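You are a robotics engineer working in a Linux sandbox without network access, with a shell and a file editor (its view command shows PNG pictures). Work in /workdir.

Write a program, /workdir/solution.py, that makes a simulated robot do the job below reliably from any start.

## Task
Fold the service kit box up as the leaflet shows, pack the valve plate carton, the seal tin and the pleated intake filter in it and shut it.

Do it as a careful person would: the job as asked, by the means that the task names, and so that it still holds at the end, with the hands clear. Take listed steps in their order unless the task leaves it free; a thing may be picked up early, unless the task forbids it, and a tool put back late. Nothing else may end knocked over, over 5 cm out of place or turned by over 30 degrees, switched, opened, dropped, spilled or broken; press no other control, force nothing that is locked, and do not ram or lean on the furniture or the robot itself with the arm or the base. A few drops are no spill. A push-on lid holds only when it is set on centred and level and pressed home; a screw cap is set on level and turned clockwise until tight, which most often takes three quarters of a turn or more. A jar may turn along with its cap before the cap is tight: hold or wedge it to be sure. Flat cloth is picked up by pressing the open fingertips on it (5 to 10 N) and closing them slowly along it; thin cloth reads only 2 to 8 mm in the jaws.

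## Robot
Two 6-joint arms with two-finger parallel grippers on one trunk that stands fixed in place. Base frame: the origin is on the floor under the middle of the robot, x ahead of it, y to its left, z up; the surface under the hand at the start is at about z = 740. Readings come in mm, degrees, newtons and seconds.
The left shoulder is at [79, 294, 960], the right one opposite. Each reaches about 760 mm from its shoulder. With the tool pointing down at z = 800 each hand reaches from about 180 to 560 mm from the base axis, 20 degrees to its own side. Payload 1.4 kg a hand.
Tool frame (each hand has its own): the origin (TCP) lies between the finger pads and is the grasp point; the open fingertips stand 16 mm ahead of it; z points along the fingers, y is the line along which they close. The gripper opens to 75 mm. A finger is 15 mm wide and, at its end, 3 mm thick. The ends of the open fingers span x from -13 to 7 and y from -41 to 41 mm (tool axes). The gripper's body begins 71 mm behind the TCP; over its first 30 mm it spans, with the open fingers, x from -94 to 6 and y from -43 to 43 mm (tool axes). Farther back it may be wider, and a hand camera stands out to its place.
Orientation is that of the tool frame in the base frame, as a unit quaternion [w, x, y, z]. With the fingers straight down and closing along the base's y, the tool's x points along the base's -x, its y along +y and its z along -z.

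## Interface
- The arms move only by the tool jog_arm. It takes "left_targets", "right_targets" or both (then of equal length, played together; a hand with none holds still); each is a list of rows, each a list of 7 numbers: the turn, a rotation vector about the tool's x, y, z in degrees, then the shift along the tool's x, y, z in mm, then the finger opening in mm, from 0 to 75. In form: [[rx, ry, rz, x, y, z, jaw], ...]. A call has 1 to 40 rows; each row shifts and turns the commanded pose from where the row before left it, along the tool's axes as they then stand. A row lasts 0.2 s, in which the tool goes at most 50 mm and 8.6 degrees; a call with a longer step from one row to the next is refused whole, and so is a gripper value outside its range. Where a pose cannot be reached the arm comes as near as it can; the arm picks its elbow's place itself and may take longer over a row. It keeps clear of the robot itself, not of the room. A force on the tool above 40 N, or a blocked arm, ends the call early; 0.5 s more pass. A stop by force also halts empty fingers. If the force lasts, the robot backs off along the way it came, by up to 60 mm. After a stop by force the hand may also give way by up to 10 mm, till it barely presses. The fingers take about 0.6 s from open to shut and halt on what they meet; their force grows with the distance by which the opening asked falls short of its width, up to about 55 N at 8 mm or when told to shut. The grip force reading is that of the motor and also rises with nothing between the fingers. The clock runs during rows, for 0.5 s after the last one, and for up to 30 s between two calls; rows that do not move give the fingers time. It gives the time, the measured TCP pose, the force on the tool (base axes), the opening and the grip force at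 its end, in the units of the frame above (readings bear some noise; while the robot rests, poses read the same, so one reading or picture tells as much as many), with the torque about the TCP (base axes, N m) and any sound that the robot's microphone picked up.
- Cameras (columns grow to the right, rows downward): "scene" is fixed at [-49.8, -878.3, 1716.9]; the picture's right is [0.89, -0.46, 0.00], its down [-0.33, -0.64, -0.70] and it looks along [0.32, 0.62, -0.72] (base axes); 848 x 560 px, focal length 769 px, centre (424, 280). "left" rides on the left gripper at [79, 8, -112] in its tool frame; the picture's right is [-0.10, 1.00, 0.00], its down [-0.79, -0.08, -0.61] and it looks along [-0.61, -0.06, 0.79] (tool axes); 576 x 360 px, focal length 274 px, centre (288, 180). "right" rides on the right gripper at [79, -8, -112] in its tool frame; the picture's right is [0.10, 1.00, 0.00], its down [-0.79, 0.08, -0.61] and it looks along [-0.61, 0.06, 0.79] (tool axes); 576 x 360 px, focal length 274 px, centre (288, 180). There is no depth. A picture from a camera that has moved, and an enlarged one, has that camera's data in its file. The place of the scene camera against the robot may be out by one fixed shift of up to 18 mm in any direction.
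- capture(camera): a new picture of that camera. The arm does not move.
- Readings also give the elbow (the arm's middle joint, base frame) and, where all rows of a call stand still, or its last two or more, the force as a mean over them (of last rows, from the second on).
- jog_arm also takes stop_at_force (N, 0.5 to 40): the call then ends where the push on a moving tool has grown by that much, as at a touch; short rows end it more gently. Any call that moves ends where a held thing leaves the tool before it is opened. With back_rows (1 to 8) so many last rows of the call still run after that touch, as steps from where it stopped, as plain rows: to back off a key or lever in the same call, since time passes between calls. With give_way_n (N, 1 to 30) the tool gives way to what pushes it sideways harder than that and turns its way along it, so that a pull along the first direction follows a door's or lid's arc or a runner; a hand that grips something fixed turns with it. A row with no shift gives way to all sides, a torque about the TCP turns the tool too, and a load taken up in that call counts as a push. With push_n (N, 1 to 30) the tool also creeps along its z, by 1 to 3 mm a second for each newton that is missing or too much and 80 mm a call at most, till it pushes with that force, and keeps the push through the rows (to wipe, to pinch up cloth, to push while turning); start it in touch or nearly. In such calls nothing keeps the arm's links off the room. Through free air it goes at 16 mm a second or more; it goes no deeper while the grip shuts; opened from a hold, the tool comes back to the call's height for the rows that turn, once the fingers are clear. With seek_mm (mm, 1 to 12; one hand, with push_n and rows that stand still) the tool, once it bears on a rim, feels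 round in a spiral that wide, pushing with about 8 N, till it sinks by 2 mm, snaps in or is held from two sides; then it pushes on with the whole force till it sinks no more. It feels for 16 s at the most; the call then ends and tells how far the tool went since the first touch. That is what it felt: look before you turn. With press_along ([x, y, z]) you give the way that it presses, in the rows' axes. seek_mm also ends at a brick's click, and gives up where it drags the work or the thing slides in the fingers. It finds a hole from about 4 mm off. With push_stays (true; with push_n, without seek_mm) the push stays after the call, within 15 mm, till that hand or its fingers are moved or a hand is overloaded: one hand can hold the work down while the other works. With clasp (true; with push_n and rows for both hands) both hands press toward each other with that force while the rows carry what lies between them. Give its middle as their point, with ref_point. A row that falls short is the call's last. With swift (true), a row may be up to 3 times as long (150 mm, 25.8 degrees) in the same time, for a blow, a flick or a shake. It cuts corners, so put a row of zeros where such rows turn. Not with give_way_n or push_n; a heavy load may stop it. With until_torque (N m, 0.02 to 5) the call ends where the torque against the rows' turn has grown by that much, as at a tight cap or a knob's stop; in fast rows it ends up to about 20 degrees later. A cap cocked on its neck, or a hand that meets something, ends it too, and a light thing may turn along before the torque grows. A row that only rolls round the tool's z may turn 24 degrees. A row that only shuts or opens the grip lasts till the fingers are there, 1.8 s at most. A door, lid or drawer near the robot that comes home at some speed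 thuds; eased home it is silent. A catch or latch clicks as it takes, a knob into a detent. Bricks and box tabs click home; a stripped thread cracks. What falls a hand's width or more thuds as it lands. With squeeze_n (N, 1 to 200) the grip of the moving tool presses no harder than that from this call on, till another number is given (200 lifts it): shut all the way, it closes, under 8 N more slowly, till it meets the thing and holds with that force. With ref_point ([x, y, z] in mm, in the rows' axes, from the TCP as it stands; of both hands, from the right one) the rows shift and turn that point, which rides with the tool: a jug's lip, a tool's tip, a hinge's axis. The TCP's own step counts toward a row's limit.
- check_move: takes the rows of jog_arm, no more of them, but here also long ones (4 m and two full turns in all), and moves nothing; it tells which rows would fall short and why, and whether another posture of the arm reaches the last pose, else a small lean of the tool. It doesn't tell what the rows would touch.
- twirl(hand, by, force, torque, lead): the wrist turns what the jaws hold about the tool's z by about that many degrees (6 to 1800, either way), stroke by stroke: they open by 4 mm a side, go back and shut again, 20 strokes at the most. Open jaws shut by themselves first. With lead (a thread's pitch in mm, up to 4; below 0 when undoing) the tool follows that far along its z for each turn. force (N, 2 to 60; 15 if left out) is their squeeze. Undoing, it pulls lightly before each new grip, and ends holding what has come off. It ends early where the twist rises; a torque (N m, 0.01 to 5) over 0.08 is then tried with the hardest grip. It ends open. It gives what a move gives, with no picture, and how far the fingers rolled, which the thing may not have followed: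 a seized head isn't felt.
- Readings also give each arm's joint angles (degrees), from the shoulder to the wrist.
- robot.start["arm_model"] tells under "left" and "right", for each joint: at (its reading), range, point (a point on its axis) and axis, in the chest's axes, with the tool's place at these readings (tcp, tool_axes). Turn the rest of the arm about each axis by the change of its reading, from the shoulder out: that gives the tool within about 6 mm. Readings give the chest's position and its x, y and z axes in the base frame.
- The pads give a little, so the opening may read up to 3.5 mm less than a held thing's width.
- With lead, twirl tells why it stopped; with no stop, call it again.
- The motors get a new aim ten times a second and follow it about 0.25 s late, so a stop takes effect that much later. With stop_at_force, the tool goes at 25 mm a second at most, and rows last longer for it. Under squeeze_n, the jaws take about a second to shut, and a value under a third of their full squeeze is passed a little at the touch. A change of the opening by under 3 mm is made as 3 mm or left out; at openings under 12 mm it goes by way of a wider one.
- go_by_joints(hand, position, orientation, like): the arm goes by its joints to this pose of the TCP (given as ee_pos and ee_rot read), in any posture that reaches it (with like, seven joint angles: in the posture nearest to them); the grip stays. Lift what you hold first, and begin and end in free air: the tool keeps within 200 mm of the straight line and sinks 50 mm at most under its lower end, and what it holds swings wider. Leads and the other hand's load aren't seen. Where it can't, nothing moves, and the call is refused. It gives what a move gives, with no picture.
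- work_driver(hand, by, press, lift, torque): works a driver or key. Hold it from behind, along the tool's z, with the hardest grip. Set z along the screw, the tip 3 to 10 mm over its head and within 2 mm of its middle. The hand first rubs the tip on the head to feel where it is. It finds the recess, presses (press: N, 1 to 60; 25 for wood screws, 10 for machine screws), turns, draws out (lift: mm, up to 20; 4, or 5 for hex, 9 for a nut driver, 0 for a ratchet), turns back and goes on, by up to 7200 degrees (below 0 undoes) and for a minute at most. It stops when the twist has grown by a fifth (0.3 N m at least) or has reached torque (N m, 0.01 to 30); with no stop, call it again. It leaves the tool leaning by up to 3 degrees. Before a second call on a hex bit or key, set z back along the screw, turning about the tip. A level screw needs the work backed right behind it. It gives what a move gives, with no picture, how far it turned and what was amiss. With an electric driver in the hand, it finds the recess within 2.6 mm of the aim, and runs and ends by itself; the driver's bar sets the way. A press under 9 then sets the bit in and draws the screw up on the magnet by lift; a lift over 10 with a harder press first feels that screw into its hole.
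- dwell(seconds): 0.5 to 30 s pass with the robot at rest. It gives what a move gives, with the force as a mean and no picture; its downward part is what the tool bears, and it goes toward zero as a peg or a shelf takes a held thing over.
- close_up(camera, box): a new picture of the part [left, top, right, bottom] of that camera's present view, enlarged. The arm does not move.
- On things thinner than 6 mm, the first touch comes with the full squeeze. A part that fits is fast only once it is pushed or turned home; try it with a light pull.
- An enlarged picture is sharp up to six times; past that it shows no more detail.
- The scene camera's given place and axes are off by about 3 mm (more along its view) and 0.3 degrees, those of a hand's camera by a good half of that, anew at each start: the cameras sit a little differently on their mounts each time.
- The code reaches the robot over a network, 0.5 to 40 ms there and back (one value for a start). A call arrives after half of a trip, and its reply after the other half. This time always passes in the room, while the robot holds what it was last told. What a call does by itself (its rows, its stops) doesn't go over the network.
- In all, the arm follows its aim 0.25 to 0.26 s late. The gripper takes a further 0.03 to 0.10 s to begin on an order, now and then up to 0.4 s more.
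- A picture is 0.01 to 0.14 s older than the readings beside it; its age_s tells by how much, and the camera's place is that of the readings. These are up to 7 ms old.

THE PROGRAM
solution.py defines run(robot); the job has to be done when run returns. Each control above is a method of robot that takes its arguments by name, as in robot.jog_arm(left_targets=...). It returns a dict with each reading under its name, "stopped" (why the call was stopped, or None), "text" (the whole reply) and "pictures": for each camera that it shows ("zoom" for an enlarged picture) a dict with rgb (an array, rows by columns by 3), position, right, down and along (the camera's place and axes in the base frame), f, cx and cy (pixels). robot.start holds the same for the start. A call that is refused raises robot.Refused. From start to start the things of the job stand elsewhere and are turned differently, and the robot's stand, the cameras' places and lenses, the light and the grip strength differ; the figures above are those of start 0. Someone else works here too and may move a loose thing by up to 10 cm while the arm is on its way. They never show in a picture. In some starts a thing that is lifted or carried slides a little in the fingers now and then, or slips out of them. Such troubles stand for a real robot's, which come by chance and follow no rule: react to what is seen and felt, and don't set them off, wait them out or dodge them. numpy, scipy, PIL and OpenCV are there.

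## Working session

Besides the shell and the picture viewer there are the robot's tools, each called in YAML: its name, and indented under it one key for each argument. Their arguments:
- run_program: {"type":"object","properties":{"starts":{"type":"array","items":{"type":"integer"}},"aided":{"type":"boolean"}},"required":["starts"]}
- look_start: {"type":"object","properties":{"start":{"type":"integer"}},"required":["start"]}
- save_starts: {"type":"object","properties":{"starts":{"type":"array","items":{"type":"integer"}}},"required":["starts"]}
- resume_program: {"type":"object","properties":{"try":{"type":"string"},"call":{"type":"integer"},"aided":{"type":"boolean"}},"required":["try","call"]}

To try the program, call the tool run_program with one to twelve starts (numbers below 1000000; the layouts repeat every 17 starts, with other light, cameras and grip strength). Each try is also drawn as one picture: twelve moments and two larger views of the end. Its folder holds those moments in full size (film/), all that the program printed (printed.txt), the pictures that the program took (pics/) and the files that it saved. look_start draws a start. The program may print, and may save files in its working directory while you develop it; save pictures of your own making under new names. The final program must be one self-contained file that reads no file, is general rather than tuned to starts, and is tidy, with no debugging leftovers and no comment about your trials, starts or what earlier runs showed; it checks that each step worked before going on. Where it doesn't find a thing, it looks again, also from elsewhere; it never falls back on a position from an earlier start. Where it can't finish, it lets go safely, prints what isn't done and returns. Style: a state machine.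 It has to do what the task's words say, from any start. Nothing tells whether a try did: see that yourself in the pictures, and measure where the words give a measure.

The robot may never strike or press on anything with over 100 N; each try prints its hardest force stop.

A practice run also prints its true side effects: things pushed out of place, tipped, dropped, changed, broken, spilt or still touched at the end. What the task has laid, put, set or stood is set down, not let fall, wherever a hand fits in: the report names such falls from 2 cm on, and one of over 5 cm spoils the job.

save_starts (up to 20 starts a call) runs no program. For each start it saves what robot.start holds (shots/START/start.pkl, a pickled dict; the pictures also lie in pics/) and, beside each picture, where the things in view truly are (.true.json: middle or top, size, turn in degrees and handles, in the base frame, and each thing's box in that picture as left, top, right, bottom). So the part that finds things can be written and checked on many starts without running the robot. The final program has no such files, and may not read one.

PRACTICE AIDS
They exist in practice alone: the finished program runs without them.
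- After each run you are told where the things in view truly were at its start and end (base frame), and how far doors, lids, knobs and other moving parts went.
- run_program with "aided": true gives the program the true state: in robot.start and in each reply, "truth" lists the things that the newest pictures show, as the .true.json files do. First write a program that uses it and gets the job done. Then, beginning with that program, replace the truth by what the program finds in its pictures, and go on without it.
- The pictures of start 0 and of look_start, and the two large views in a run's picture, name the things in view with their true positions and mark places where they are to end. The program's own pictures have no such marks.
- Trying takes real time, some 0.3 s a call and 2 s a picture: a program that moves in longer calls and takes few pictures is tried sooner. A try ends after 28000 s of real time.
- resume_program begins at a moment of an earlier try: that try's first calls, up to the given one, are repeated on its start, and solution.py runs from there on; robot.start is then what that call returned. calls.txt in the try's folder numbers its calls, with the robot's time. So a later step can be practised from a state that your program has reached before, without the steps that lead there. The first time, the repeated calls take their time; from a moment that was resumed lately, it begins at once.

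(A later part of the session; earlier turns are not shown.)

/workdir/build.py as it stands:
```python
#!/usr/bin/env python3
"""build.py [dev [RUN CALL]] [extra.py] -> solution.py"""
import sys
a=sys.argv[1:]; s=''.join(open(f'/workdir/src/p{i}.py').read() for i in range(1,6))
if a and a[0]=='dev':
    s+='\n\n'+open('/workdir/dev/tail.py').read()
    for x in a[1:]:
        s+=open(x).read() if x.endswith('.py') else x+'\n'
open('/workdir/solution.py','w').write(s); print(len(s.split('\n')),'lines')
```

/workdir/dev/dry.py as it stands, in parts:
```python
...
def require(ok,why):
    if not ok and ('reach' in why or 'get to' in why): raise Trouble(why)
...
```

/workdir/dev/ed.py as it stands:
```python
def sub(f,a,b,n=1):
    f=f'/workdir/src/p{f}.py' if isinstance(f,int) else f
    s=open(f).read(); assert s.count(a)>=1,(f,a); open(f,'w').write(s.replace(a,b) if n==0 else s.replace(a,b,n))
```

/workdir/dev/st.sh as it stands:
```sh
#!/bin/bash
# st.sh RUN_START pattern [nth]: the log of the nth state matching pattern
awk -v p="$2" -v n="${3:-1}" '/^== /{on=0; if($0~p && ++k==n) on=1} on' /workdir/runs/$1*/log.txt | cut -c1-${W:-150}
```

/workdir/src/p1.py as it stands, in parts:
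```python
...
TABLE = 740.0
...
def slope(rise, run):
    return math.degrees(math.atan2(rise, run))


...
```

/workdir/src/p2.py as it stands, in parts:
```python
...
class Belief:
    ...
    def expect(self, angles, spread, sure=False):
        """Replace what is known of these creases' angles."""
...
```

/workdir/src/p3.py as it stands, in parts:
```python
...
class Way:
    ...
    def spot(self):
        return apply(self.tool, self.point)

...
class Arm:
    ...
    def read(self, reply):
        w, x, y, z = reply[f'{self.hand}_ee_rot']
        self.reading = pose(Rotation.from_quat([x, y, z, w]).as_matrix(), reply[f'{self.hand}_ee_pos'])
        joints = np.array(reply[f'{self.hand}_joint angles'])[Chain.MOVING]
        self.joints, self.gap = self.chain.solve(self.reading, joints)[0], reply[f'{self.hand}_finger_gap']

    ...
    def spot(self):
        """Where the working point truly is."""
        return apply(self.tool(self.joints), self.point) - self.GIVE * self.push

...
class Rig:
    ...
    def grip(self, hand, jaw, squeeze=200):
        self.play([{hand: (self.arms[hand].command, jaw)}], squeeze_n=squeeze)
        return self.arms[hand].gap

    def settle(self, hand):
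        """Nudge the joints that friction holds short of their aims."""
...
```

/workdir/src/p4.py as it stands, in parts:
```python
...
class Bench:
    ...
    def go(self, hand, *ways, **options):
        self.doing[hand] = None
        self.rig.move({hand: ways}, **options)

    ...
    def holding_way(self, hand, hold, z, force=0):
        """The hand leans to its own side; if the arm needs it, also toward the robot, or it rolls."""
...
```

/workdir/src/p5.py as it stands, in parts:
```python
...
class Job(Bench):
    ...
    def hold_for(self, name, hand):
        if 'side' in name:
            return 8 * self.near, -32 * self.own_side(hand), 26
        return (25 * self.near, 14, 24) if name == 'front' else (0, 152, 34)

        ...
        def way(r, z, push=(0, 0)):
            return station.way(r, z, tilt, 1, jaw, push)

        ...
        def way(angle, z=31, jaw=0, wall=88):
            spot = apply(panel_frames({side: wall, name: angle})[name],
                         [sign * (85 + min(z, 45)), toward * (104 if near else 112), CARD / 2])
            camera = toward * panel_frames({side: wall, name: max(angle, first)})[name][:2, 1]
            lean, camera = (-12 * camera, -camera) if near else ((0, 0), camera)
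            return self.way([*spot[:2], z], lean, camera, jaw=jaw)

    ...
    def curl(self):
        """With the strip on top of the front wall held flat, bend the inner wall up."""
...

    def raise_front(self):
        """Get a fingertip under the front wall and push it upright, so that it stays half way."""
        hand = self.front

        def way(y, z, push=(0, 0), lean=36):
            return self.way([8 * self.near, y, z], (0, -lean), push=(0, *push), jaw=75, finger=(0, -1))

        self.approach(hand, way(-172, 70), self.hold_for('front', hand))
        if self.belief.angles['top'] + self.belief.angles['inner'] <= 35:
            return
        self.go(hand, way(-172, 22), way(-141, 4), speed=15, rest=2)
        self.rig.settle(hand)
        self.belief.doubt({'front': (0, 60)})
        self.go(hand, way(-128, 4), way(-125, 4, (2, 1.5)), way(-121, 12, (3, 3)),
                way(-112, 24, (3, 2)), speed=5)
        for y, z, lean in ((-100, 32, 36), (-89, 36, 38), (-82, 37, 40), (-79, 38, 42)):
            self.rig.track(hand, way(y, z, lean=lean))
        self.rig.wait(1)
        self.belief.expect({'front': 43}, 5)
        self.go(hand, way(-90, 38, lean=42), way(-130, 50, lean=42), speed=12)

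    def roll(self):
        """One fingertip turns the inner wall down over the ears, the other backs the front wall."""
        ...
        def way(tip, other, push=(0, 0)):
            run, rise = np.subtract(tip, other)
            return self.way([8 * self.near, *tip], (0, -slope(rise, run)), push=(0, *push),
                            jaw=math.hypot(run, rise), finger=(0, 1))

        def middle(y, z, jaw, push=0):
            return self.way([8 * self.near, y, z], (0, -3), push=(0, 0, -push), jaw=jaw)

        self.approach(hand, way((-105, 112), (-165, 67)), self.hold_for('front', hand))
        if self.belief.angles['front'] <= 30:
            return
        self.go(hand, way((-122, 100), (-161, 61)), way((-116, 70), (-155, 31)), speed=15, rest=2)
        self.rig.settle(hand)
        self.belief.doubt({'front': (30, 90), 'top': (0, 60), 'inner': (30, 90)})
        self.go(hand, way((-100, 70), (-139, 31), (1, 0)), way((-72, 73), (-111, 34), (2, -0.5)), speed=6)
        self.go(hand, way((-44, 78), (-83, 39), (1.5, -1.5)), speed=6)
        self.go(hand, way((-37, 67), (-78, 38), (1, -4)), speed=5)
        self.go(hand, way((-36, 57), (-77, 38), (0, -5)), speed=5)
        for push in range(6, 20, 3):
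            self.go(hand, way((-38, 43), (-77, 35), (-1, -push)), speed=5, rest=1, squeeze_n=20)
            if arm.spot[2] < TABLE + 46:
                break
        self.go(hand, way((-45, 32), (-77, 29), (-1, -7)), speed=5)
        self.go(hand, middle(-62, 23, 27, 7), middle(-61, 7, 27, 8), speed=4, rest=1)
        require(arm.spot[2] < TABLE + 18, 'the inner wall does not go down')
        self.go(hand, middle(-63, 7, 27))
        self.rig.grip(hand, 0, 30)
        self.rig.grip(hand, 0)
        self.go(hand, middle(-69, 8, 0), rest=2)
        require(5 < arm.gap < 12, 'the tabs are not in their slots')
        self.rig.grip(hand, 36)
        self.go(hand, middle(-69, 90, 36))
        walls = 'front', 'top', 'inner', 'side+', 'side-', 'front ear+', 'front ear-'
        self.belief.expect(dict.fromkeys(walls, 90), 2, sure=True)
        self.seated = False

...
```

```bash
cd /workdir && for s in 5 6 7 11 13; do W=150 dev/st.sh 077_start$s roll | grep -v look | awk '/TROUBLE/{print; exit} NR>8'| head -11; echo; done; sed -n '/def curl/,/def seat/p' bak/src_077/p5.py
```

```text
 206 roll:1490 l[7,-137,4] e[-1,-1,-0] g75 |
 207 roll:1493 l[7,-108,22] e[-1,1,0] f[0,3,2] g75 | front=32
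 208 roll:1496 l[7,-103,28] e[-1,-5,-2] f[0,3,2] g75 | front=41
 209 roll:1496 l[8,-89,37] e[0,-1,2] f[0,4,2] g75 | front=61
 210 roll:1496 l[8,-79,41] e[0,3,4] f[0,5,2] g75 | front=77 top=58 side+=74 fe+=87 fe-=89
 211 roll:1497 l[8,-76,42] e[0,3,4] f[0,5,1] g75 | front=82 top=56 fe+=92 fe-=94
 212 roll:1497 l[8,-75,42] e[0,4,4] f[0,6,-1] g75 | front=83 fe+=95 fe-=97
 213 roll:1497 l[8,-74,42] e[0,5,4] f[0,7,-2] g75 |
 214 roll:1498 l[6,-37,52] e[-2,6,27] f[0,0,-5] g33 | front=91 top=80 inner=10 side+=88 side-=88 fe+=115 fe-=115
 215 roll:1501 l[6,-57,50] e[-2,4,43] f[0,0,-7] g28 | top=84 fe+=111 fe-=112
 216 roll:1502 l[5,-57,50] e[-3,6,43] g27 lag[0,4,3,-6,2,-1] |

 210 roll:1490 l[8,-137,4] e[0,-1,-0] g75 |
 211 roll:1493 l[5,-107,24] e[-3,2,2] f[0,3,2] g75 | front=30
 212 roll:1496 l[5,-103,30] e[-3,-5,-0] f[0,3,2] g75 | front=38
 213 roll:1496 l[6,-90,36] e[-2,-2,1] f[1,4,1] g75 | front=55
 214 roll:1496 l[7,-81,38] e[-1,1,1] f[1,5,1] g75 | front=70 side+=76 side-=74 fe+=84 fe-=83
 215 roll:1497 l[7,-75,39] e[-1,4,1] f[1,6,0] g75 | front=79 top=58 fe+=88 fe-=90
 216 roll:1498 l[8,-39,41] e[0,4,16] f[0,0,-5] g44 | front=82 top=7 inner=111 side+=86 side-=92 fe-=104
  TEXT 217 stopped in row 6 (left hand): the force on the tool passed its limit at 40 N 
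 217 roll:1501 l[8,-60,29] e[0,0,0] g24 | front=89 top=50 inner=102 side-=86 fe-=90
TROUBLE 217 stopped in row 6 (left hand): the force on the tool passed its limit at 40 N (the readings are from after the stop); the commanded pose is

 218 roll:1490 l[7,-138,4] e[-1,-2,0] g75 |
 220 roll:1493 l[6,-106,22] e[-2,3,0] f[0,3,2] g75 | front=31
 221 roll:1496 l[7,-102,29] e[-1,-4,-1] f[0,3,2] g75 | front=40
 222 roll:1496 l[7,-90,37] e[-1,-2,2] f[0,3,3] g75 | front=57
 223 roll:1496 l[8,-81,40] e[0,1,3] f[0,4,2] g75 | front=71 side+=75 fe+=84 fe-=83
 224 roll:1497 l[8,-76,41] e[0,3,3] f[0,5,1] g75 | front=78 top=58 side-=73 fe+=89 fe-=90
 225 roll:1497 l[8,-75,41] e[0,4,3] f[0,5,1] g75 |
 226 roll:1497 l[8,-75,41] e[0,4,3] f[0,6,-0] g75 | front=80 fe+=91 fe-=93
 227 roll:1498 l[8,-39,45] e[0,4,20] f[0,0,-5] g52 | front=76 top=87 inner=23 side+=92 side-=92 fe+=105 fe-=109
 228 roll:1501 l[8,-62,42] e[0,-1,35] f[0,0,-7] g45 | front=73 top=16 inner=106 side+=90 side-=90 fe+=88 fe-=88
 229 roll:1502 l[7,-63,42] e[-1,0,35] g45 lag[0,3,3,-6,1,-0] |

 238 roll:1490 r[-9,-138,4] e[-1,-2,-0] g75 |
 242 roll:1493 r[-7,-110,24] e[2,-1,2] f[0,3,2] g75 | front=29
 243 roll:1496 r[-7,-106,30] e[1,-7,-0] f[0,4,2] g75 | front=37
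 244 roll:1496 r[-7,-89,38] e[1,-1,3] f[0,5,1] g75 | front=61
 245 roll:1496 r[-7,-76,42] e[1,6,5] f[0,6,-0] g75 | front=81 top=56 side+=74 side-=75 fe+=92 fe-=91
 246 roll:1497 r[-7,-74,42] e[1,5,4] f[0,7,-2] g75 | front=84 fe+=96 fe-=95
 247 roll:1497 r[-7,-72,42] e[1,7,4] f[0,7,-3] g75 | front=87 top=53 fe+=100 fe-=99
 248 roll:1497 r[-7,-72,42] e[1,7,4] f[0,8,-5] g75 |
 249 roll:1498 r[-8,-42,44] e[0,1,19] f[0,0,-5] g51 | front=74 top=71 inner=46 side+=90 side-=90 fe+=89 fe-=89
 250 roll:1501 r[-8,-62,42] e[0,-1,35] f[0,0,-7] g45 | top=15 inner=106
 251 roll:1502 r[-7,-63,43] e[1,0,36] g45 lag[0,3,3,-6,0,-0] |

 257 roll:1490 r[-10,-137,3] e[-2,-1,-1] g75 |
 261 roll:1493 r[-7,-107,24] e[1,2,2] f[0,3,2] g75 | front=32
 262 roll:1496 r[-7,-103,29] e[1,-5,-1] f[0,3,2] g75 | front=39
 263 roll:1496 r[-8,-91,37] e[0,-3,2] f[0,4,1] g75 | front=58
 264 roll:1496 r[-7,-78,42] e[1,4,5] f[0,6,0] g75 | front=78 top=57 side+=72 side-=74 fe+=89 fe-=88
 265 roll:1497 r[-8,-74,42] e[0,5,4] f[0,6,-1] g75 | front=83 top=55 fe+=96 fe-=94
 266 roll:1497 r[-8,-73,42] e[0,6,4] f[0,7,-3] g75 | front=85 fe+=99 fe-=97
 267 roll:1497 r[-8,-72,42] e[0,7,4] f[0,8,-5] g75 | fe+=101 fe-=99
 268 roll:1498 r[-9,-40,45] e[-1,3,20] f[0,0,-5] g52 | front=76 top=88 inner=21 side+=91 side-=91
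 269 roll:1501 r[-9,-62,42] e[-1,-1,35] f[0,0,-7] g46 | front=74 top=18 inner=103 side+=88 side-=88 fe+=88 fe-=88
 270 roll:1502 r[-8,-63,43] e[0,0,36] g45 lag[0,3,3,-6,0,-0] |

    def curl(self):
        """With the front wall held flat, bend the crease at its top."""
        hand = self.front

        def way(y, z, push=(0, 0), lean=34):
            return self.way([-10 * self.near, y, z], (0, -lean), push=(0, *push), jaw=0)

        self.approach(hand, way(-202, 45))
        if self.belief.angles['front'] <= 10:
            return
        self.go(hand, way(-187, 10), way(-164, 10), speed=12, rest=2)
        self.hold(self.rear, (19 * self.near, -99, 28), 16)
        self.belief.doubt({'front': (0, 30), 'top': (0, 80)})
        self.go(hand, way(-156, 14, (2, 1)), way(-146, 24, (4, 2)), way(-134, 33, (5, 1)), speed=5)
        for y, z in ((-122, 37), (-112, 35), (-106, 32)):
            self.rig.track(hand, way(y, z, lean=38), 9)
        self.rig.wait(3)
        self.belief.expect({'front': 12, 'top': 60, 'inner': 3}, 5)
        self.go(hand, way(-142, 34), way(-167, 25), speed=15)

    def roll(self):
        """Raise the front wall with one finger, turn the inner wall down with the other, pinch."""
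        hand, x = self.front, 8 * self.near

        def outer(y, z, push=(0, 0), lean=30):
            return self.way([x, y, z], (0, -lean), push=(0, *push), jaw=75, finger=(0, -1))

        def inner(tip, other, push):
            run, rise = np.subtract(tip, other)
            return self.way([x, *tip], (0, -slope(rise, run)), push=(0, *push),
                            jaw=math.hypot(run, rise), finger=(0, 1))

        def middle(y, z, jaw, push=0):
            return self.way([x, y, z], push=(0, 0, -push), jaw=jaw)

        self.approach(hand, outer(-142, 70), (25 * self.near, 14, 24))
        if self.belief.angles['top'] <= 35:
            return
        self.go(hand, outer(-136, 4), speed=15, rest=2)
        self.rig.settle(hand)
        self.belief.doubt({'front': (0, 90), 'top': (30, 90), 'inner': (0, 90)})
        self.go(hand, outer(-123, 4), outer(-121, 5, (2, 1)), outer(-117, 12, (3, 2)),
                outer(-109, 22, (3, 2)), speed=5)
        for y, z, lean in ((-98, 30, 32), (-88, 35, 36), (-82, 37, 42)):
            self.rig.track(hand, outer(y, z, lean=lean))
        self.rig.track(hand, outer(-79, 38, lean=45), tries=3)
        self.go(hand, inner((-35, 80), (-81, 38), (5, 0)), inner((-35, 64), (-81, 38), (3, -2)),
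                inner((-33, 50), (-79, 36), (2, -6)), inner((-35, 36), (-78, 31), (1, -7)),
                inner((-43, 25), (-76, 25), (0, -5)), speed=5)
        self.go(hand, middle(-61, 23, 27, 4), middle(-61, 7, 27, 7), speed=4, rest=1)
        self.go(hand, middle(-63, 7, 27))
        self.rig.grip(hand, 0, 30)
        self.rig.grip(hand, 0)
        self.go(hand, middle(-69, 8, 0), rest=2)
        gap = self.arms[hand].gap
        self.rig.grip(hand, 36)
        self.go(hand, middle(-69, 90, 36))
        require(5 < gap < 12, 'the tabs are not in their slots')
        walls = 'front', 'top', 'inner', 'side+', 'side-', 'front ear+', 'front ear-'
        self.belief.expect(dict.fromkeys(walls, 90), 2, sure=True)
        self.seated = False

    def seat(self):
```

```bash
cd /workdir && cp -r src bak/src_083 && cat > /tmp/e5.py <<'EOF'
exec(open('dev/ed.py').read())
s=open('src/p5.py').read()
a=s.index("        self.go(hand, way((-45, 32), (-77, 29), (-1, -7)), speed=5)"); b=s.index("        require(5 < arm.gap < 12, 'the tabs are not")
s=s[:a]+"""        self.go(hand, way((-45, 32), (-77, 29), (-1, -15)), speed=5)
        self.go(hand, middle(-62, 26, 27, 19), speed=4)
        self.go(hand, middle(-65, 24, 19, 19), speed=4, squeeze_n=30)
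        self.rig.grip(hand, 0, 30)
        self.rig.grip(hand, 0, 12)
        self.go(hand, middle(-68, 16, 0, 22), speed=3)
        self.go(hand, middle(-68, 8, 0, 22), speed=3)
        self.rig.grip(hand, 0)
        self.go(hand, middle(-69, 10, 0, 4), rest=2)

        def press(z, push=0):
            return self.way([55 * self.near, -66, z], (0, 45), push=(0, 0, -push), jaw=0)

        self.go(self.rear, self.holding_way(self.rear, self.hold_for('front', hand), 3),
                self.holding_way(self.rear, self.hold_for('front', hand), 50), press(70), rest=2)
        self.rig.settle(self.rear)
        self.go(self.rear, press(56), press(54, 6), speed=4)
        self.go(self.rear, press(52, 14), speed=4)
        self.rig.grip(hand, 0, 10)
        self.go(self.rear, press(52, 20), speed=4)
        self.go(self.rear, press(54), press(90))
"""+s[b:]
s=s.replace("""            return self.way([8 * self.near, *tip], (0, -slope(rise, run))""","""            return self.way([-30 * self.near, *tip], (0, -slope(rise, run))""").replace("return self.way([8 * self.near, y, z], (0, -3), push=(0, 0, -push), jaw=jaw)","return self.way([-30 * self.near, y, z], (0, -3), push=(0, 0, -push), jaw=jaw)")
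open('src/p5.py','w').write(s)
EOF
python /tmp/e5.py; python build.py dev && python dev/dry.py 5,11 | tail -6; grep -n "^==" runs/083_start11/log.txt | sed -n 12,20p; python build.py dev "RESUME='083'" "STOP=lambda j,name: Dev.states>2" "Job.recover=lambda s: (out('TROUBLE',Dev.n,sys.exc_info()[1]), setattr(Dev,'states',9))"; grep -c . runs/083_start11/calls.txt; awk '$2>=452 && $2<=458' runs/083_start11/calls.txt
```

```text
1783 lines
== 5 end: calls 445 clock 687.1000000000153 states 28
   ['pry side+ right', 'drag side+ left', 'pry side- right', 'drag side- right']
   turn_ear front 1: l J6 1 ; fold wing+ right: r plate 8 ; shut: r J4 1
== 11 end: calls 466 clock 726.400000000021 states 29
   ['move_aside tin', 'move_aside filter', 'pry side+ right', 'drag side+ right', 'pry side- left']
   fold wing- left: l plate 8 ; shut: l J4 1
187:== 196 t=347 turn_ear front -1
196:== 204 t=368 rock
212:== 219 t=394 curl
226:== 234 t=420 raise_front
244:== 257 t=455 roll
270:== 284 t=492 move_aside tin items [('carton', '314,-493,67'), ('tin', '564,279,0'), ('filter', '451,381,0')]
285:== 304 t=521 roll
318:== 335 t=561 roll
345:== 362 t=597 roll
1786 lines
366
255 452.1 s jog_arm
256 453.6 s dwell
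257 455.3 s jog_arm
258 457.4 s jog_arm
259 457.5 s capture
```

resume_program:
  try: "083_start11"
  call: 257
  aided: true

```text
start 11: the program ran to its end; ended at 490 s after 24 calls; force stops 1, the hardest at 40 N; side effects: none; picture: runs/084_start11/film.png
truly, at the start (base frame, mm): service kit box middle [397.0, -147.0, 741.0], turned -31.0 degrees; valve plate carton middle [313.0, -492.0, 749.0], turned -112.0 degrees; service kit box inside top [398.0, -145.0, 743.0], turned -31.0 degrees; seal tin middle [488.0, 253.0, 750.0], turned -161.0 degrees; pleated intake filter middle [261.0, 148.0, 751.0], turned -36.0 degrees; service kit box front wall middle [348.0, -229.0, 741.0], turned to -0.0 degrees (shut 90.0, open 0.0); service kit box wall top middle [334.0, -253.0, 741.0], turned to -0.0 degrees (shut 90.0, open 0.0); service kit box inner wall middle [321.0, -276.0, 741.0], turned to 0.0 degrees (shut 90.0, open 0.0); service kit box left lid wing middle [408.0, 67.0, 741.0], turned to 0.0 degrees (shut 90.0, open 0.0); service kit box left back ear middle [351.0, -8.0, 741.0], turned to 0.0 degrees (shut 90.0, open 0.0); service kit box right front ear middle [442.0, -287.0, 741.0], turned to -0.0 degrees (shut 90.0, open 0.0); service kit box left front ear middle [253.0, -174.0, 741.0], turned to -0.0 degrees (shut 90.0, open 0.0); service kit box right side middle [492.0, -203.0, 741.0], turned to 0.0 degrees (shut 90.0, open 0.0); service kit box left side middle [302.0, -90.0, 741.0], turned to 0.0 degrees (shut 90.0, open 0.0); service kit box lid middle [493.0, 13.0, 741.0], turned to 0.0 degrees (shut 90.0, open 0.0); service kit box back wall middle [446.0, -64.0, 741.0], turned to -0.0 degrees (shut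 90.0, open 0.0)
truly, at the end (base frame, mm): service kit box middle [384.0, 35.0, 742.0], turned 0.0 degrees; valve plate carton middle [313.0, -492.0, 749.0], turned -112.0 degrees; service kit box inside top [384.0, 37.0, 743.0], turned 0.0 degrees; seal tin middle [557.0, 281.0, 750.0], turned -121.0 degrees; pleated intake filter middle [442.0, 382.0, 751.0], turned -36.0 degrees; service kit box lid flap middle [386.0, 308.0, 742.0], turned to 0.5 degrees (shut 90.0, open 0.0); service kit box left lid wing middle [285.0, 225.0, 742.0], turned to 0.5 degrees (shut 90.0, open 0.0); service kit box lid middle [385.0, 222.0, 742.0], turned to 0.1 degrees (shut 90.0, open 0.0); service kit box right lid wing middle [485.0, 224.0, 742.0], turned to 0.4 degrees (shut 90.0, open 0.0); service kit box left back ear middle [322.0, 104.0, 769.0], turned to 89.1 degrees (shut 90.0, open 0.0); service kit box back wall middle [385.0, 131.0, 742.0], turned to -0.0 degrees (shut 90.0, open 0.0); service kit box right back ear middle [448.0, 103.0, 769.0], turned to 89.4 degrees (shut 90.0, open 0.0); service kit box wall top middle [383.0, -67.0, 783.0], turned to 23.5 degrees (shut 90.0, open 0.0); service kit box inner wall middle [383.0, -48.0, 799.0], turned to 71.8 degrees (shut 90.0, open 0.0); service kit box left side middle [294.0, 36.0, 765.0], turned to 82.4 degrees (shut 90.0, open 0.0); service kit box left front ear middle [323.0, -37.0, 769.0], turned to 81.4 degrees (shut 90.0, open 0.0)
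truly, parts that move: service kit box front wall turns from 90 (shut) to 0 (open) degrees: -0 at the start, -0 to 90.8 on the way, 51.7 at the end; service kit box wall top turns from 90 (shut) to 0 (open) degrees: -0 at the start, -0 to 45.5 on the way, 23.5 at the end; service kit box inner wall turns from 90 (shut) to 0 (open) degrees: 0 at the start, 0 to 123.1 on the way, 71.8 at the end; service kit box left lid wing turns from 90 (shut) to 0 (open) degrees: 0 at the start, 0 to 0.5 on the way, 0.5 at the end; service kit box left back ear turns from 90 (shut) to 0 (open) degrees: 0 at the start, -7.1 to 154.5 on the way, 89.1 at the end; service kit box right front ear turns from 90 (shut) to 0 (open) degrees: -0 at the start, -3.1 to 137.4 on the way, 89.5 at the end; service kit box left front ear turns from 90 (shut) to 0 (open) degrees: -0 at the start, -7.1 to 137.6 on the way, 81.4 at the end; service kit box right side turns from 90 (shut) to 0 (open) degrees: 0 at the start, 0 to 136 on the way, 87.4 at the end
roll failed: stopped in row 3 (right hand): the force on the tool passed its limit at 40 N (the readings are from after the stop); the commanded pose is now the measured one
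end: calls 281 clock 490.1 states 10
```

```bash
cd /workdir; cut -c1-170 runs/084_start11/log.txt
```

```text
RESUME /workdir/runs/083_start11/snaps.pkl 257 0.44
== 257 t=455 roll
 258 roll:1526 r[28,-102,112] e[-2,3,-0] g75 | front=42 inner=48 side+=78 side-=79 fe+=79 fe-=79 be+=90 be-=89 box=380,30,741,3 carton=313,-492,749,0 tin=557,281,750,0 fi
  look 259 r 144/0 box5,0,-1 front=41(42)
 260 roll:1529 r[33,-118,69] e[3,-2,-1] g55 |
 264 roll:1532 r[29,-71,74] e[-1,1,1] f[0,2,-0] g55 | front=74 top=3 inner=55 fe+=85 fe-=85
 265 roll:1533 r[31,-45,76] e[1,-2,-2] f[0,1,-1] g55 | front=87 inner=57 fe+=89 fe-=89
 266 roll:1534 r[30,-38,66] e[0,-1,-1] f[0,1,-4] g50 | front=91 top=5 inner=70 fe+=93 fe-=91
 267 roll:1535 r[30,-38,58] e[0,-2,1] f[0,0,-5] g45 | inner=83
 268 roll:1537 r[30,-38,53] e[0,0,10] f[0,-1,-6] g39 | top=8 inner=89 side+=79
 269 roll:1537 r[30,-39,50] e[0,-1,7] f[0,-1,-9] g39 | inner=95
 270 roll:1537 r[30,-40,46] e[0,-2,3] f[0,-1,-12] g39 | inner=99
 271 roll:1537 r[29,-41,43] e[-1,-3,-0] f[0,-1,-15] g39 | top=12 inner=103 side+=82 side-=81 fe+=91
 272 roll:1537 r[30,-43,40] e[0,-5,-3] f[0,-1,-18] g39 | top=14 inner=106
 273 roll:1540 r[30,-42,36] e[0,3,4] f[0,-1,-15] g33 | top=18 inner=108
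 274 roll:1541 r[29,-58,32] e[-1,4,6] f[0,0,-19] g30 | top=20 inner=112 side-=84
 275 roll:1542 r[30,-62,31] e[0,3,7] f[0,0,-19] g25 | top=24 inner=115 side+=84
 276 roll:1543 grip r[31,-64,31] e[1,1,7] f[0,0,-19] g22 | top=28
 277 roll:1544 grip r[30,-65,26] e[0,0,2] f[0,0,-19] g20 | top=38 side-=86
  TEXT 278 stopped in row 3 (right hand): the force on the tool passed its limit at 40 N 
 278 roll:1545 r[30,-64,5] e[0,0,0] g18 | top=45 inner=123 side+=87
TROUBLE 278 stopped in row 3 (right hand): the force on the tool passed its limit at 40 N (the readings are from after the stop); the commanded pose is now the measured o
== 278 t=480 roll
 279 park:956 l[-67,350,170] e[13,-4,0] g75 lag[5,-4,3,0,10,3] |
 280 withdraw:1156 r[30,-66,4] e[0,-2,-1] g30 | top=36 inner=116 box=380,23,741,3
 281 park:956 r[-112,-410,169] e[0,-4,-1] g75 | front=52 top=24 inner=72 side-=82 fe-=81 box=384,35,742,0
END 281 490.1 {'front': 52, 'top': 24, 'inner': 72, 'back': 0, 'lid': 0, 'flap': 0, 'side+': 87, 'side-': 82, 'fe+': 90, 'fe-': 81, 'be+': 89, 'be-': 89, 'wing+': 0, 'win
```

```bash
cd /workdir; cat > /tmp/e6.py <<'EOF'
s=open('src/p5.py').read()
a=s.index("        self.go(hand, middle(-62, 26, 27, 19), speed=4)"); b=s.index("        def press(z, push=0):")
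s=s[:a]+"""        self.go(hand, middle(-59, 22, 33, 14), speed=4, rest=1)
        self.rig.grip(hand, 0, 30)
        self.rig.grip(hand, 0)
        self.go(hand, middle(-66, 20, arm.gap + 5, 5), middle(-66, 8, arm.gap + 5, 8), speed=4, rest=1)
        self.rig.grip(hand, 0, 30)
        self.rig.grip(hand, 0)
        self.go(hand, middle(-68, 8, 15, 0), middle(-68, 26, 15, 0), speed=4, rest=1)
        self.rig.grip(hand, 0, 14)
        self.go(hand, middle(-68, 22, 0, 12), speed=3)
        self.go(hand, middle(-68, 16, 0, 18), speed=3)
        self.go(hand, middle(-68, 12, 0, 22), speed=3)
        self.rig.grip(hand, 0, 25)
        self.go(hand, middle(-69, 10, 0, 4), rest=2)

"""+s[b:]
open('src/p5.py','w').write(s)
EOF
python /tmp/e6.py; python build.py dev "RESUME='083'" "STOP=lambda j,name: Dev.states>1" "Job.recover=lambda s: (out('TROUBLE',Dev.n,sys.exc_info()[1]), setattr(Dev,'states',9))"; grep -n "side[+-]=" runs/083_start11/log.txt | sed -n '12,60p' | cut -c1-140 | grep -v look | sed 's/ e\[[^]]*\]//' | head -34
```

```text
1791 lines
71: 80 stroke:1359 r[97,-44,38] f[-5,0,-0] g75 | side+=73
73: 82 stroke:1373 r[136,-42,67] g75 | side+=37
77: 86 stroke:1359 r[106,-46,21] f[-4,0,0] g75 | side+=59
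78: 87 stroke:1359 r[88,-46,28] f[-5,0,0] g75 | side+=82
79: 88 stroke:1359 r[79,-45,28] f[-5,0,-0] g75 | side+=99
80: 89 stroke:1359 r[72,-46,26] f[-4,0,-2] g75 | side+=117
81: 90 stroke:1359 r[70,-45,25] f[-3,0,-3] g75 | side+=124
82: 91 stroke:1367 r[65,-46,21] f[-4,0,-7] g75 | side+=135
85: 94 stroke:1373 r[106,-41,67] g75 | side+=81 fe+=-1
92: 100 drag:1402 grip r[89,-35,26] g2 | side+=84
94: 102 drag:1406 grip r[92,-32,28] g50 | side+=81
107: 114 pry:1310 l[-67,55,2] f[4,0,-25] g70 | side-=4
108: 115 pry:1310 l[-66,55,2] f[4,0,-25] g69 | side-=10
109: 116 pry:1310 l[-66,54,2] f[4,0,-25] g69 | side-=15
110: 117 pry:1310 l[-66,54,2] f[4,0,-25] g68 | side-=20
111: 118 pry:1310 l[-65,54,2] f[4,0,-25] g68 | side-=25
112: 119 pry:1310 l[-65,54,3] f[4,0,-25] g67 | side-=30
113: 120 pry:1310 l[-64,54,2] f[4,0,-25] g66 | side-=36
115: 122 pry:1315 l[-61,55,24] g75 | side-=14
127: 137 stroke:1359 l[-124,38,20] f[6,0,2] g75 | side-=31
128: 138 stroke:1359 l[-117,39,30] f[5,0,1] g75 | side-=46
129: 139 stroke:1359 l[-108,39,36] f[5,0,0] g75 | side-=59
130: 140 stroke:1359 l[-92,40,43] f[5,0,-0] g75 | side-=81
132: 142 stroke:1373 l[-129,38,72] g75 | side-=42
136: 146 stroke:1359 l[-105,37,28] f[4,0,0] g75 | side-=65
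137: 147 stroke:1359 l[-87,37,33] f[5,0,0] g75 | side-=88
138: 148 stroke:1359 l[-77,37,32] f[5,0,-0] g75 | side-=107
139: 149 stroke:1359 l[-69,37,29] f[4,0,-2] g75 | side-=124
140: 150 stroke:1359 l[-67,38,27] f[2,0,-4] g75 | side-=129
141: 151 stroke:1367 l[-64,38,25] f[4,0,-7] g75 | side-=136
142: 152 stroke:1368 wait | side-=138 fe-=-7 be-=-7
144: 154 stroke:1373 l[-102,39,70] g75 | side-=82 fe-=-1 be-=-1
158: 167 turn_ear:1434 grip l[87,112,35] g2 | side+=88 be+=-1
161: 170 turn_ear:1440 l[52,65,69] g30 | side+=81 be+=90
```

resume_program:
  try: "083_start11"
  call: 257
  aided: true

```text
start 11: the program ran to its end; ended at 516 s after 43 calls; force stops 0; side effects: none; picture: runs/085_start11/film.png
truly, at the start (base frame, mm): service kit box middle [397.0, -147.0, 741.0], turned -31.0 degrees; valve plate carton middle [313.0, -492.0, 749.0], turned -112.0 degrees; service kit box inside top [398.0, -145.0, 743.0], turned -31.0 degrees; seal tin middle [488.0, 253.0, 750.0], turned -161.0 degrees; pleated intake filter middle [261.0, 148.0, 751.0], turned -36.0 degrees; service kit box front wall middle [348.0, -229.0, 741.0], turned to -0.0 degrees (shut 90.0, open 0.0); service kit box wall top middle [334.0, -253.0, 741.0], turned to -0.0 degrees (shut 90.0, open 0.0); service kit box inner wall middle [321.0, -276.0, 741.0], turned to 0.0 degrees (shut 90.0, open 0.0); service kit box left lid wing middle [408.0, 67.0, 741.0], turned to 0.0 degrees (shut 90.0, open 0.0); service kit box left back ear middle [351.0, -8.0, 741.0], turned to 0.0 degrees (shut 90.0, open 0.0); service kit box right front ear middle [442.0, -287.0, 741.0], turned to -0.0 degrees (shut 90.0, open 0.0); service kit box left front ear middle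 [253.0, -174.0, 741.0], turned to -0.0 degrees (shut 90.0, open 0.0); service kit box right side middle [492.0, -203.0, 741.0], turned to 0.0 degrees (shut 90.0, open 0.0); service kit box left side middle [302.0, -90.0, 741.0], turned to 0.0 degrees (shut 90.0, open 0.0); service kit box lid middle [493.0, 13.0, 741.0], turned to 0.0 degrees (shut 90.0, open 0.0); service kit box back wall middle [446.0, -64.0, 741.0], turned to -0.0 degrees (shut 90.0, open 0.0)
truly, at the end (base frame, mm): service kit box middle [384.0, 18.0, 742.0], turned 2.0 degrees; valve plate carton middle [313.0, -492.0, 749.0], turned -112.0 degrees; service kit box inside top [384.0, 19.0, 743.0], turned 2.0 degrees; seal tin middle [557.0, 281.0, 750.0], turned -121.0 degrees; pleated intake filter middle [442.0, 382.0, 751.0], turned -36.0 degrees; service kit box lid flap middle [376.0, 290.0, 742.0], turned to 0.4 degrees (shut 90.0, open 0.0); service kit box left lid wing middle [279.0, 204.0, 742.0], turned to 1.2 degrees (shut 90.0, open 0.0); service kit box lid middle [379.0, 204.0, 742.0], turned to -0.0 degrees (shut 90.0, open 0.0); service kit box right lid wing middle [479.0, 210.0, 742.0], turned to 0.4 degrees (shut 90.0, open 0.0); service kit box left back ear middle [319.0, 85.0, 769.0], turned to 89.0 degrees (shut 90.0, open 0.0); service kit box back wall middle [382.0, 114.0, 742.0], turned to -0.0 degrees (shut 90.0, open 0.0); service kit box wall top middle [387.0, -84.0, 783.0], turned to 34.9 degrees (shut 90.0, open 0.0); service kit box inner wall middle [387.0, -62.0, 795.0], turned to 71.0 degrees (shut 90.0, open 0.0); service kit box left front ear middle [325.0, -56.0, 769.0], turned to 81.5 degrees (shut 90.0, open 0.0); service kit box right back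 ear middle [447.0, 96.0, 769.0], turned to 72.5 degrees (shut 90.0, open 0.0); service kit box front wall middle [387.0, -69.0, 761.0], turned to 52.0 degrees (shut 90.0, open 0.0)
truly, parts that move: service kit box front wall turns from 90 (shut) to 0 (open) degrees: -0 at the start, -0 to 90.7 on the way, 52 at the end; service kit box wall top turns from 90 (shut) to 0 (open) degrees: -0 at the start, -0 to 62 on the way, 34.9 at the end; service kit box inner wall turns from 90 (shut) to 0 (open) degrees: 0 at the start, 0 to 124.9 on the way, 71 at the end; service kit box left lid wing turns from 90 (shut) to 0 (open) degrees: 0 at the start, 0 to 1.2 on the way, 1.2 at the end; service kit box left back ear turns from 90 (shut) to 0 (open) degrees: 0 at the start, 0 to 89.5 on the way, 89 at the end; service kit box right front ear turns from 90 (shut) to 0 (open) degrees: -0 at the start, -0 to 92.6 on the way, 88.2 at the end; service kit box left front ear turns from 90 (shut) to 0 (open) degrees: -0 at the start, -0 to 91.3 on the way, 81.5 at the end; service kit box right side turns from 90 (shut) to 0 (open) degrees: 0 at the start, 0 to 88 on the way, 87.1 at the end
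end: calls 300 clock 516.1 states 2
```

```bash
cd /workdir && sed -n '16,60p' runs/085_start11/log.txt | cut -c1-150; sed -n '158,243p' runs/083_start11/log.txt | grep "side[+-]=" | cut -c1-140 | sed 's/ e\[[^]]*\]//'
```

```text
 273 roll:1541 r[33,-57,21] e[3,2,-1] f[0,0,-14] g33 | top=28 inner=115 side+=85 side-=85 fe+=90
 274 roll:1542 grip r[33,-60,16] e[3,-1,-6] f[0,0,-14] g23 | top=37 inner=121
 275 roll:1543 grip r[33,-67,12] e[3,-8,-10] f[0,0,-14] g9 | top=53 inner=125 side+=87 side-=87
 276 roll:1544 r[33,-66,5] e[3,0,-3] f[0,0,-8] g14 | inner=121
 277 roll:1545 grip r[33,-67,4] e[3,-1,-4] f[0,0,-8] g10 | top=56
 278 roll:1546 grip r[32,-67,4] e[2,-1,-4] f[0,0,-8] g9 | top=58
 279 roll:1547 r[33,-66,13] e[3,2,-13] g15 | top=52
 280 roll:1548 grip r[32,-69,13] e[3,-1,-13] g10 | top=56
 281 roll:1549 r[33,-69,10] e[3,-1,-12] f[0,0,-12] g9 | top=59
 282 roll:1550 r[32,-69,9] e[2,-1,-7] f[0,0,-18] g9 |
 283 roll:1551 r[32,-69,7] e[2,-1,-5] f[0,0,-22] g10 | inner=119
 284 roll:1552 grip r[32,-70,6] e[2,-2,-6] f[0,0,-22] g9 | top=61
 285 roll:1553 r[33,-69,9] e[3,0,-1] f[0,0,-4] g9 |
 286 roll:1558 l[-53,-64,71] e[2,2,1] g0 | box=379,29,744,3
 290 roll:1561 l[-66,-54,34] e[-11,12,-20] f[0,0,-6] g0 |
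 291 roll:1562 l[-74,-37,6] e[-19,29,-46] f[0,0,-14] g0 |
 292 roll:1563 grip r[33,-69,9] e[3,0,-1] f[0,0,-4] g9 |
 293 roll:1564 l[-74,-35,5] e[-19,31,-47] f[0,0,-20] g0 |
 294 roll:1565 l[-50,-71,96] e[5,-5,6] g0 |
 295 roll:1567 grip r[32,-69,5] e[2,0,-5] f[0,0,-4] g36 | front=88 top=48 inner=104 box=380,22,741,2
 296 roll:1568 r[35,-73,78] e[5,-4,-12] g36 | top=45 inner=99 box=386,13,801,2
== 296 t=506 seat
 297 withdraw:1156 l[-55,-69,98] e[0,-3,8] g12 | box=384,9,803,2
 298 park:956 l[-81,353,171] e[-1,-2,1] g75 | be+=72 box=386,5,807,2
 299 withdraw:1156 r[34,-78,87] e[4,-9,-3] g49 | front=77 top=36 inner=84 back=2 fe-=88 box=387,1,786,2
 300 park:956 r[-112,-405,168] e[0,0,-2] g74 | front=52 inner=71 back=-0 fe-=82 box=384,18,742,2
END 300 516.1 {'front': 52, 'top': 35, 'inner': 71, 'back': 0, 'lid': 0, 'flap': 0, 'side+': 87, 'side-': 87, 'fe+': 88, 'fe-': 82, 'be+': 72, 'be-': 
 167 turn_ear:1434 grip l[87,112,35] g2 | side+=88 be+=-1
 170 turn_ear:1440 l[52,65,69] g30 | side+=81 be+=90
 175 turn_ear:1434 grip l[-81,99,32] g2 | side-=90 be-=9
 178 turn_ear:1440 l[-47,57,73] g30 | side-=82 be-=90
 193 turn_ear:1434 grip r[88,-112,36] g2 | side+=89
 196 turn_ear:1440 r[52,-71,65] g30 | side+=81 fe+=79
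 201 turn_ear:1434 grip r[-76,-103,33] g2 | side-=89 fe-=19
 204 turn_ear:1440 r[-49,-70,72] g30 | side-=82 fe-=79
 210 rock:1457 r[-36,-67,30] f[0,0,-8] g2 | side-=92 fe-=92
 216 rock:1465 r[-45,-70,38] g2 | front=18 side-=83 fe-=88 box=380,30,742,3
 253 raise_front:1509 r[-4,-93,36] f[-1,4,2] g75 | front=54 side-=81
 254 raise_front:1509 r[-7,-86,36] f[-1,5,1] g75 | front=64 side+=78 fe+=82 fe-=83
 255 raise_front:1509 r[-7,-75,40] f[-2,6,1] g75 | front=81 side-=79 fe+=87 fe-=87
```

```bash
cd /workdir; cp src/p5.py bak/p5_085.py; cp bak/src_083/p5.py src/p5.py; cat > /tmp/e7.py <<'EOF'
s=open('src/p5.py').read(); o=open('bak/src_077/p5.py').read()
s=s[:s.index("    def curl(self):")]+o[o.index("    def curl(self):"):o.index("    def roll(self):")]+s[s.index("    def raise_front(self):"):]
open('src/p5.py','w').write(s)
exec(open('dev/ed.py').read())
sub(5,"""        self.go(hand, way(-172, 22), way(-141, 4), speed=15, rest=2)""","""        self.go(hand, way(-165, 22), way(-138, 4), speed=15, rest=2)""")
sub(5,"""        self.go(hand, way(-128, 4), way(-125, 4, (2, 1.5)), way(-121, 12, (3, 3)),
                way(-112, 24, (3, 2)), speed=5)
        for y, z, lean in ((-100, 32, 36), (-89, 36, 38), (-82, 37, 40), (-79, 38, 42)):""","""        self.go(hand, way(-124, 4), way(-121, 5, (2, 1)), way(-117, 12, (3, 2)),
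                way(-109, 22, (3, 2)), speed=5)
        for y, z, lean in ((-98, 30, 36), (-89, 35, 38), (-85, 36, 40)):""")
sub(5,"self.belief.expect({'front': 43}, 5)","self.belief.expect({'front': 39}, 5)")
sub(5,"""        self.go(hand, way((-44, 78), (-83, 39), (1.5, -1.5)), speed=6)
        self.go(hand, way((-37, 67), (-78, 38), (1, -4)), speed=5)
        self.go(hand, way((-36, 57), (-77, 38), (0, -5)), speed=5)
        for push in range(6, 20, 3):
            self.go(hand, way((-38, 43), (-77, 35), (-1, -push)), speed=5, rest=1, squeeze_n=20)
            if arm.spot[2] < TABLE + 46:
                break
        self.go(hand, way((-45, 32), (-77, 29), (-1, -7)), speed=5)
""","""        self.go(hand, way((-46, 75), (-85, 38), (1.5, -1.5)), speed=6)
        self.go(hand, way((-37, 64), (-80, 38), (1, -4)), speed=5)
        self.go(hand, way((-33, 54), (-78, 37), (0, -5)), speed=5)
        for push in range(6, 20, 3):
            self.go(hand, way((-35, 41), (-77, 34), (0, -push)), speed=5, rest=1, squeeze_n=20)
            if arm.spot[2] < TABLE + 47:
                break
        self.go(hand, way((-44, 30), (-77, 28), (0, -8)), speed=5)
""")
sub(5,"""        self.go(hand, middle(-62, 23, 27, 7), middle(-61, 7, 27, 8), speed=4, rest=1)
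        require(arm.spot[2] < TABLE + 18, 'the inner wall does not go down')
""","""        self.go(hand, middle(-61, 20, 29, 8), middle(-61, 7, 28, 9), speed=4, rest=1)
        require(arm.spot[2] < TABLE + 24, 'the inner wall does not go down')
""")
sub(5,"{'front': (30, 90), 'top': (0, 60), 'inner': (30, 90)}","{'front': (30, 90), 'top': (15, 75), 'inner': (0, 75)}")
EOF
python /tmp/e7.py; python build.py dev && python dev/dry.py 11 | tail -3; python build.py dev "RESUME='083'" "STOP=lambda j,name: Dev.states>4" "Job.recover=lambda s: (out('TROUBLE',Dev.n,sys.exc_info()[1]), setattr(Dev,'states',9))"; awk '$2>=392 && $2<=396' runs/083_start11/calls.txt
```

```text
1768 lines
== 11 end: calls 457 clock 716.3000000000194 states 29
   ['move_aside tin', 'move_aside filter', 'pry side+ right', 'drag side+ right', 'pry side- left']
   fold wing- left: l plate 8 ; shut: l J4 1
1771 lines
217 392.4 s jog_arm
218 393.9 s jog_arm
219 393.9 s capture
```

resume_program:
  try: "083_start11"
  call: 219
  aided: true

```text
start 11: the program ran to its end; ended at 484 s after 56 calls; force stops 0; side effects: none; picture: runs/086_start11/film.png
truly, at the start (base frame, mm): service kit box middle [397.0, -147.0, 741.0], turned -31.0 degrees; valve plate carton middle [313.0, -492.0, 749.0], turned -112.0 degrees; service kit box inside top [398.0, -145.0, 743.0], turned -31.0 degrees; seal tin middle [488.0, 253.0, 750.0], turned -161.0 degrees; pleated intake filter middle [261.0, 148.0, 751.0], turned -36.0 degrees; service kit box front wall middle [348.0, -229.0, 741.0], turned to -0.0 degrees (shut 90.0, open 0.0); service kit box wall top middle [334.0, -253.0, 741.0], turned to -0.0 degrees (shut 90.0, open 0.0); service kit box inner wall middle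 [321.0, -276.0, 741.0], turned to 0.0 degrees (shut 90.0, open 0.0); service kit box left lid wing middle [408.0, 67.0, 741.0], turned to 0.0 degrees (shut 90.0, open 0.0); service kit box left back ear middle [351.0, -8.0, 741.0], turned to 0.0 degrees (shut 90.0, open 0.0); service kit box right front ear middle [442.0, -287.0, 741.0], turned to -0.0 degrees (shut 90.0, open 0.0); service kit box left front ear middle [253.0, -174.0, 741.0], turned to -0.0 degrees (shut 90.0, open 0.0); service kit box right side middle [492.0, -203.0, 741.0], turned to 0.0 degrees (shut 90.0, open 0.0); service kit box left side middle [302.0, -90.0, 741.0], turned to 0.0 degrees (shut 90.0, open 0.0); service kit box lid middle [493.0, 13.0, 741.0], turned to 0.0 degrees (shut 90.0, open 0.0); service kit box back wall middle [446.0, -64.0, 741.0], turned to -0.0 degrees (shut 90.0, open 0.0)
truly, at the end (base frame, mm): service kit box middle [380.0, 30.0, 742.0], turned 3.0 degrees; valve plate carton middle [313.0, -492.0, 749.0], turned -112.0 degrees; service kit box inside top [380.0, 32.0, 743.0], turned 3.0 degrees; seal tin middle [557.0, 281.0, 750.0], turned -121.0 degrees; pleated intake filter middle [442.0, 382.0, 751.0], turned -36.0 degrees; service kit box lid flap middle [365.0, 302.0, 741.0], turned to -0.0 degrees (shut 90.0, open 0.0); service kit box left lid wing middle [269.0, 214.0, 742.0], turned to 0.2 degrees (shut 90.0, open 0.0); service kit box lid middle [369.0, 216.0, 741.0], turned to 0.0 degrees (shut 90.0, open 0.0); service kit box right lid wing middle [469.0, 225.0, 742.0], turned to 0.2 degrees (shut 90.0, open 0.0); service kit box left back ear middle [313.0, 95.0, 769.0], turned to 89.4 degrees (shut 90.0, open 0.0); service kit box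 back wall middle [374.0, 126.0, 742.0], turned to -0.0 degrees (shut 90.0, open 0.0); service kit box right back ear middle [439.0, 102.0, 769.0], turned to 89.8 degrees (shut 90.0, open 0.0); service kit box wall top middle [385.0, -71.0, 781.0], turned to 60.0 degrees (shut 90.0, open 0.0); service kit box inner wall middle [385.0, -59.0, 805.0], turned to 9.6 degrees (shut 90.0, open 0.0); service kit box left front ear middle [323.0, -46.0, 769.0], turned to 80.7 degrees (shut 90.0, open 0.0); service kit box front wall middle [384.0, -57.0, 760.0], turned to 49.1 degrees (shut 90.0, open 0.0)
truly, parts that move: service kit box front wall turns from 90 (shut) to 0 (open) degrees: -0 at the start, -0 to 86.1 on the way, 49.1 at the end; service kit box wall top turns from 90 (shut) to 0 (open) degrees: -0 at the start, -0 to 105.9 on the way, 60 at the end; service kit box inner wall turns from 90 (shut) to 0 (open) degrees: 0 at the start, 0 to 24.4 on the way, 9.6 at the end; service kit box left lid wing turns from 90 (shut) to 0 (open) degrees: 0 at the start, 0 to 0.2 on the way, 0.2 at the end; service kit box left back ear turns from 90 (shut) to 0 (open) degrees: 0 at the start, -7.1 to 154.5 on the way, 89.4 at the end; service kit box right front ear turns from 90 (shut) to 0 (open) degrees: -0 at the start, -3.1 to 137.4 on the way, 104.1 at the end; service kit box left front ear turns from 90 (shut) to 0 (open) degrees: -0 at the start, -7.1 to 137.6 on the way, 80.7 at the end; service kit box right side turns from 90 (shut) to 0 (open) degrees: 0 at the start, 0 to 136 on the way, 91.7 at the end
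roll failed: the inner wall does not go down
end: calls 275 clock 483.8 states 10
```

```bash
cd /workdir; cut -c1-150 runs/086_start11/log.txt | sed -n '3,70p'
```

```text
 220 curl:1479 r[9,-202,44] e[-1,0,-1] g0 | front=18 side+=81 side-=82 fe+=78 fe-=79 be+=90 be-=90 box=380,30,742,3 tin=557,281,750,0 filter=442,382,7
  look 221 r 159/0 box6,-1,-0
 222 curl:1482 r[12,-163,13] e[2,1,3] g0 |
 223 hold:995 l[-21,-98,79] e[-2,1,4] g0 |
  look 224 l 67/0 box6,-1,-0
 225 hold:996 l[-21,-98,25] e[-2,1,1] g0 | carton=313,-492,749,0
 227 hold:998 l[-19,-102,7] e[0,-3,4] f[0,-1,-6] g0 | front=7 top=8 inner=7
 228 hold:999 l[-20,-102,3] e[-1,-4,0] f[0,-3,-16] g0 | top=10 inner=9 box=380,30,750,3
 229 curl:1485 r[11,-133,37] e[1,1,4] f[0,5,1] g0 | top=57 inner=12
 230 curl:1487 r[11,-118,40] e[1,4,3] f[0,6,-0] g0 | top=82
 231 curl:1487 r[11,-103,41] e[1,9,6] f[0,6,-1] g0 | top=103
 232 curl:1487 r[11,-102,41] e[1,4,9] f[0,6,-2] g0 | inner=10
 233 curl:1488 wait | top=106
 234 curl:1490 r[15,-164,29] e[5,3,4] g0 | top=59 inner=1
== 234 t=419 raise_front
 235 park:956 l[-80,353,171] e[-1,-2,1] g75 | front=13 box=380,30,742,3
 236 raise_front:1499 r[-8,-175,73] e[0,-3,3] g75 |
 237 hold:995 l[-27,13,72] e[-2,-1,-3] g0 |
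  look 238 l 135/0 box5,-1,-0 front=14(13) top=56(59)
 239 hold:996 l[-26,13,24] e[-1,-1,-0] g0 |
 242 hold:998 l[-26,14,4] e[-1,0,1] f[0,-1,-6] g0 |
 243 hold:999 l[-27,15,3] e[-2,1,-0] f[0,-3,-20] g0 |
 244 raise_front:1499 r[-7,-176,70] e[1,-4,0] g75 |
  look 245 r 242/1 box5,-1,-0 top=52(59) inner=9(1)
 246 raise_front:1502 r[-7,-140,4] e[1,-2,0] g75 |
 250 raise_front:1505 r[-3,-106,23] e[6,3,1] f[0,3,2] g75 | front=31
 251 raise_front:1508 r[-3,-100,30] e[5,-2,0] f[0,3,2] g75 | front=42
 252 raise_front:1508 r[-4,-91,35] e[4,-2,0] f[-1,3,2] g75 | front=55
 253 raise_front:1508 r[-5,-84,39] e[3,1,3] f[-1,4,2] g75 | front=67 side+=78 side-=80 fe+=83 fe-=84
 254 raise_front:1509 wait | front=71
 255 raise_front:1511 r[-5,-129,47] e[3,1,-3] g75 | front=34 fe+=79 fe-=79
== 255 t=452 roll
 256 roll:1525 r[-8,-105,114] e[0,0,2] g75 |
  look 257 r 146/0 box5,-1,-1 front=34(34) inner=9(1)
 258 roll:1528 r[-6,-115,71] e[2,1,1] g55 |
 262 roll:1531 r[-5,-70,74] e[3,2,1] f[0,2,-0] g55 | front=56 top=74
 263 roll:1532 r[-7,-48,74] e[1,-2,-1] f[0,1,-2] g55 | front=65 top=81 inner=4 fe+=86 fe-=85
 264 roll:1533 r[-7,-36,64] e[1,1,-0] f[0,1,-4] g50 | front=77 inner=5 fe+=103 fe-=102
 265 roll:1534 r[-7,-29,57] e[1,4,3] f[0,0,-5] g50 | front=85 side+=84 side-=84 fe+=115 fe-=113
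 266 roll:1536 r[-7,-34,48] e[1,1,7] f[0,0,-6] g42 | top=94 side+=92 side-=91 fe+=109 fe-=106
 267 roll:1536 r[-8,-35,48] e[0,0,7] f[0,0,-9] g42 | inner=8
 268 roll:1536 r[-8,-35,47] e[0,0,6] f[0,0,-12] g42 |
 269 roll:1536 r[-8,-35,46] e[0,0,5] f[0,0,-15] g42 |
 270 roll:1536 r[-8,-35,46] e[0,0,5] f[0,0,-18] g42 | top=91 inner=11
 271 roll:1539 r[-8,-38,46] e[0,6,16] f[0,0,-8] g40 | top=89 inner=14
 272 roll:1540 r[-8,-54,43] e[0,7,36] f[0,0,-9] g40 | inner=17 fe+=107
TROUBLE 272 the inner wall does not go down
== 272 t=473 roll
 273 park:956 l[-80,350,172] e[0,-4,2] g75 | top=85 inner=22 fe+=105
 274 withdraw:1156 r[-8,-59,42] e[0,2,35] g52 lag[1,5,2,-5,3,1] | fe-=104
 275 park:956 r[-110,-409,171] e[3,-5,1] g75 | front=49 top=60 inner=10 side-=82 fe-=81
END 275 483.8 {'front': 49, 'top': 60, 'inner': 10, 'back': 0, 'lid': 0, 'flap': 0, 'side+': 92, 'side-': 82, 'fe+': 104, 'fe-': 81, 'be+': 90, 'be-':
```

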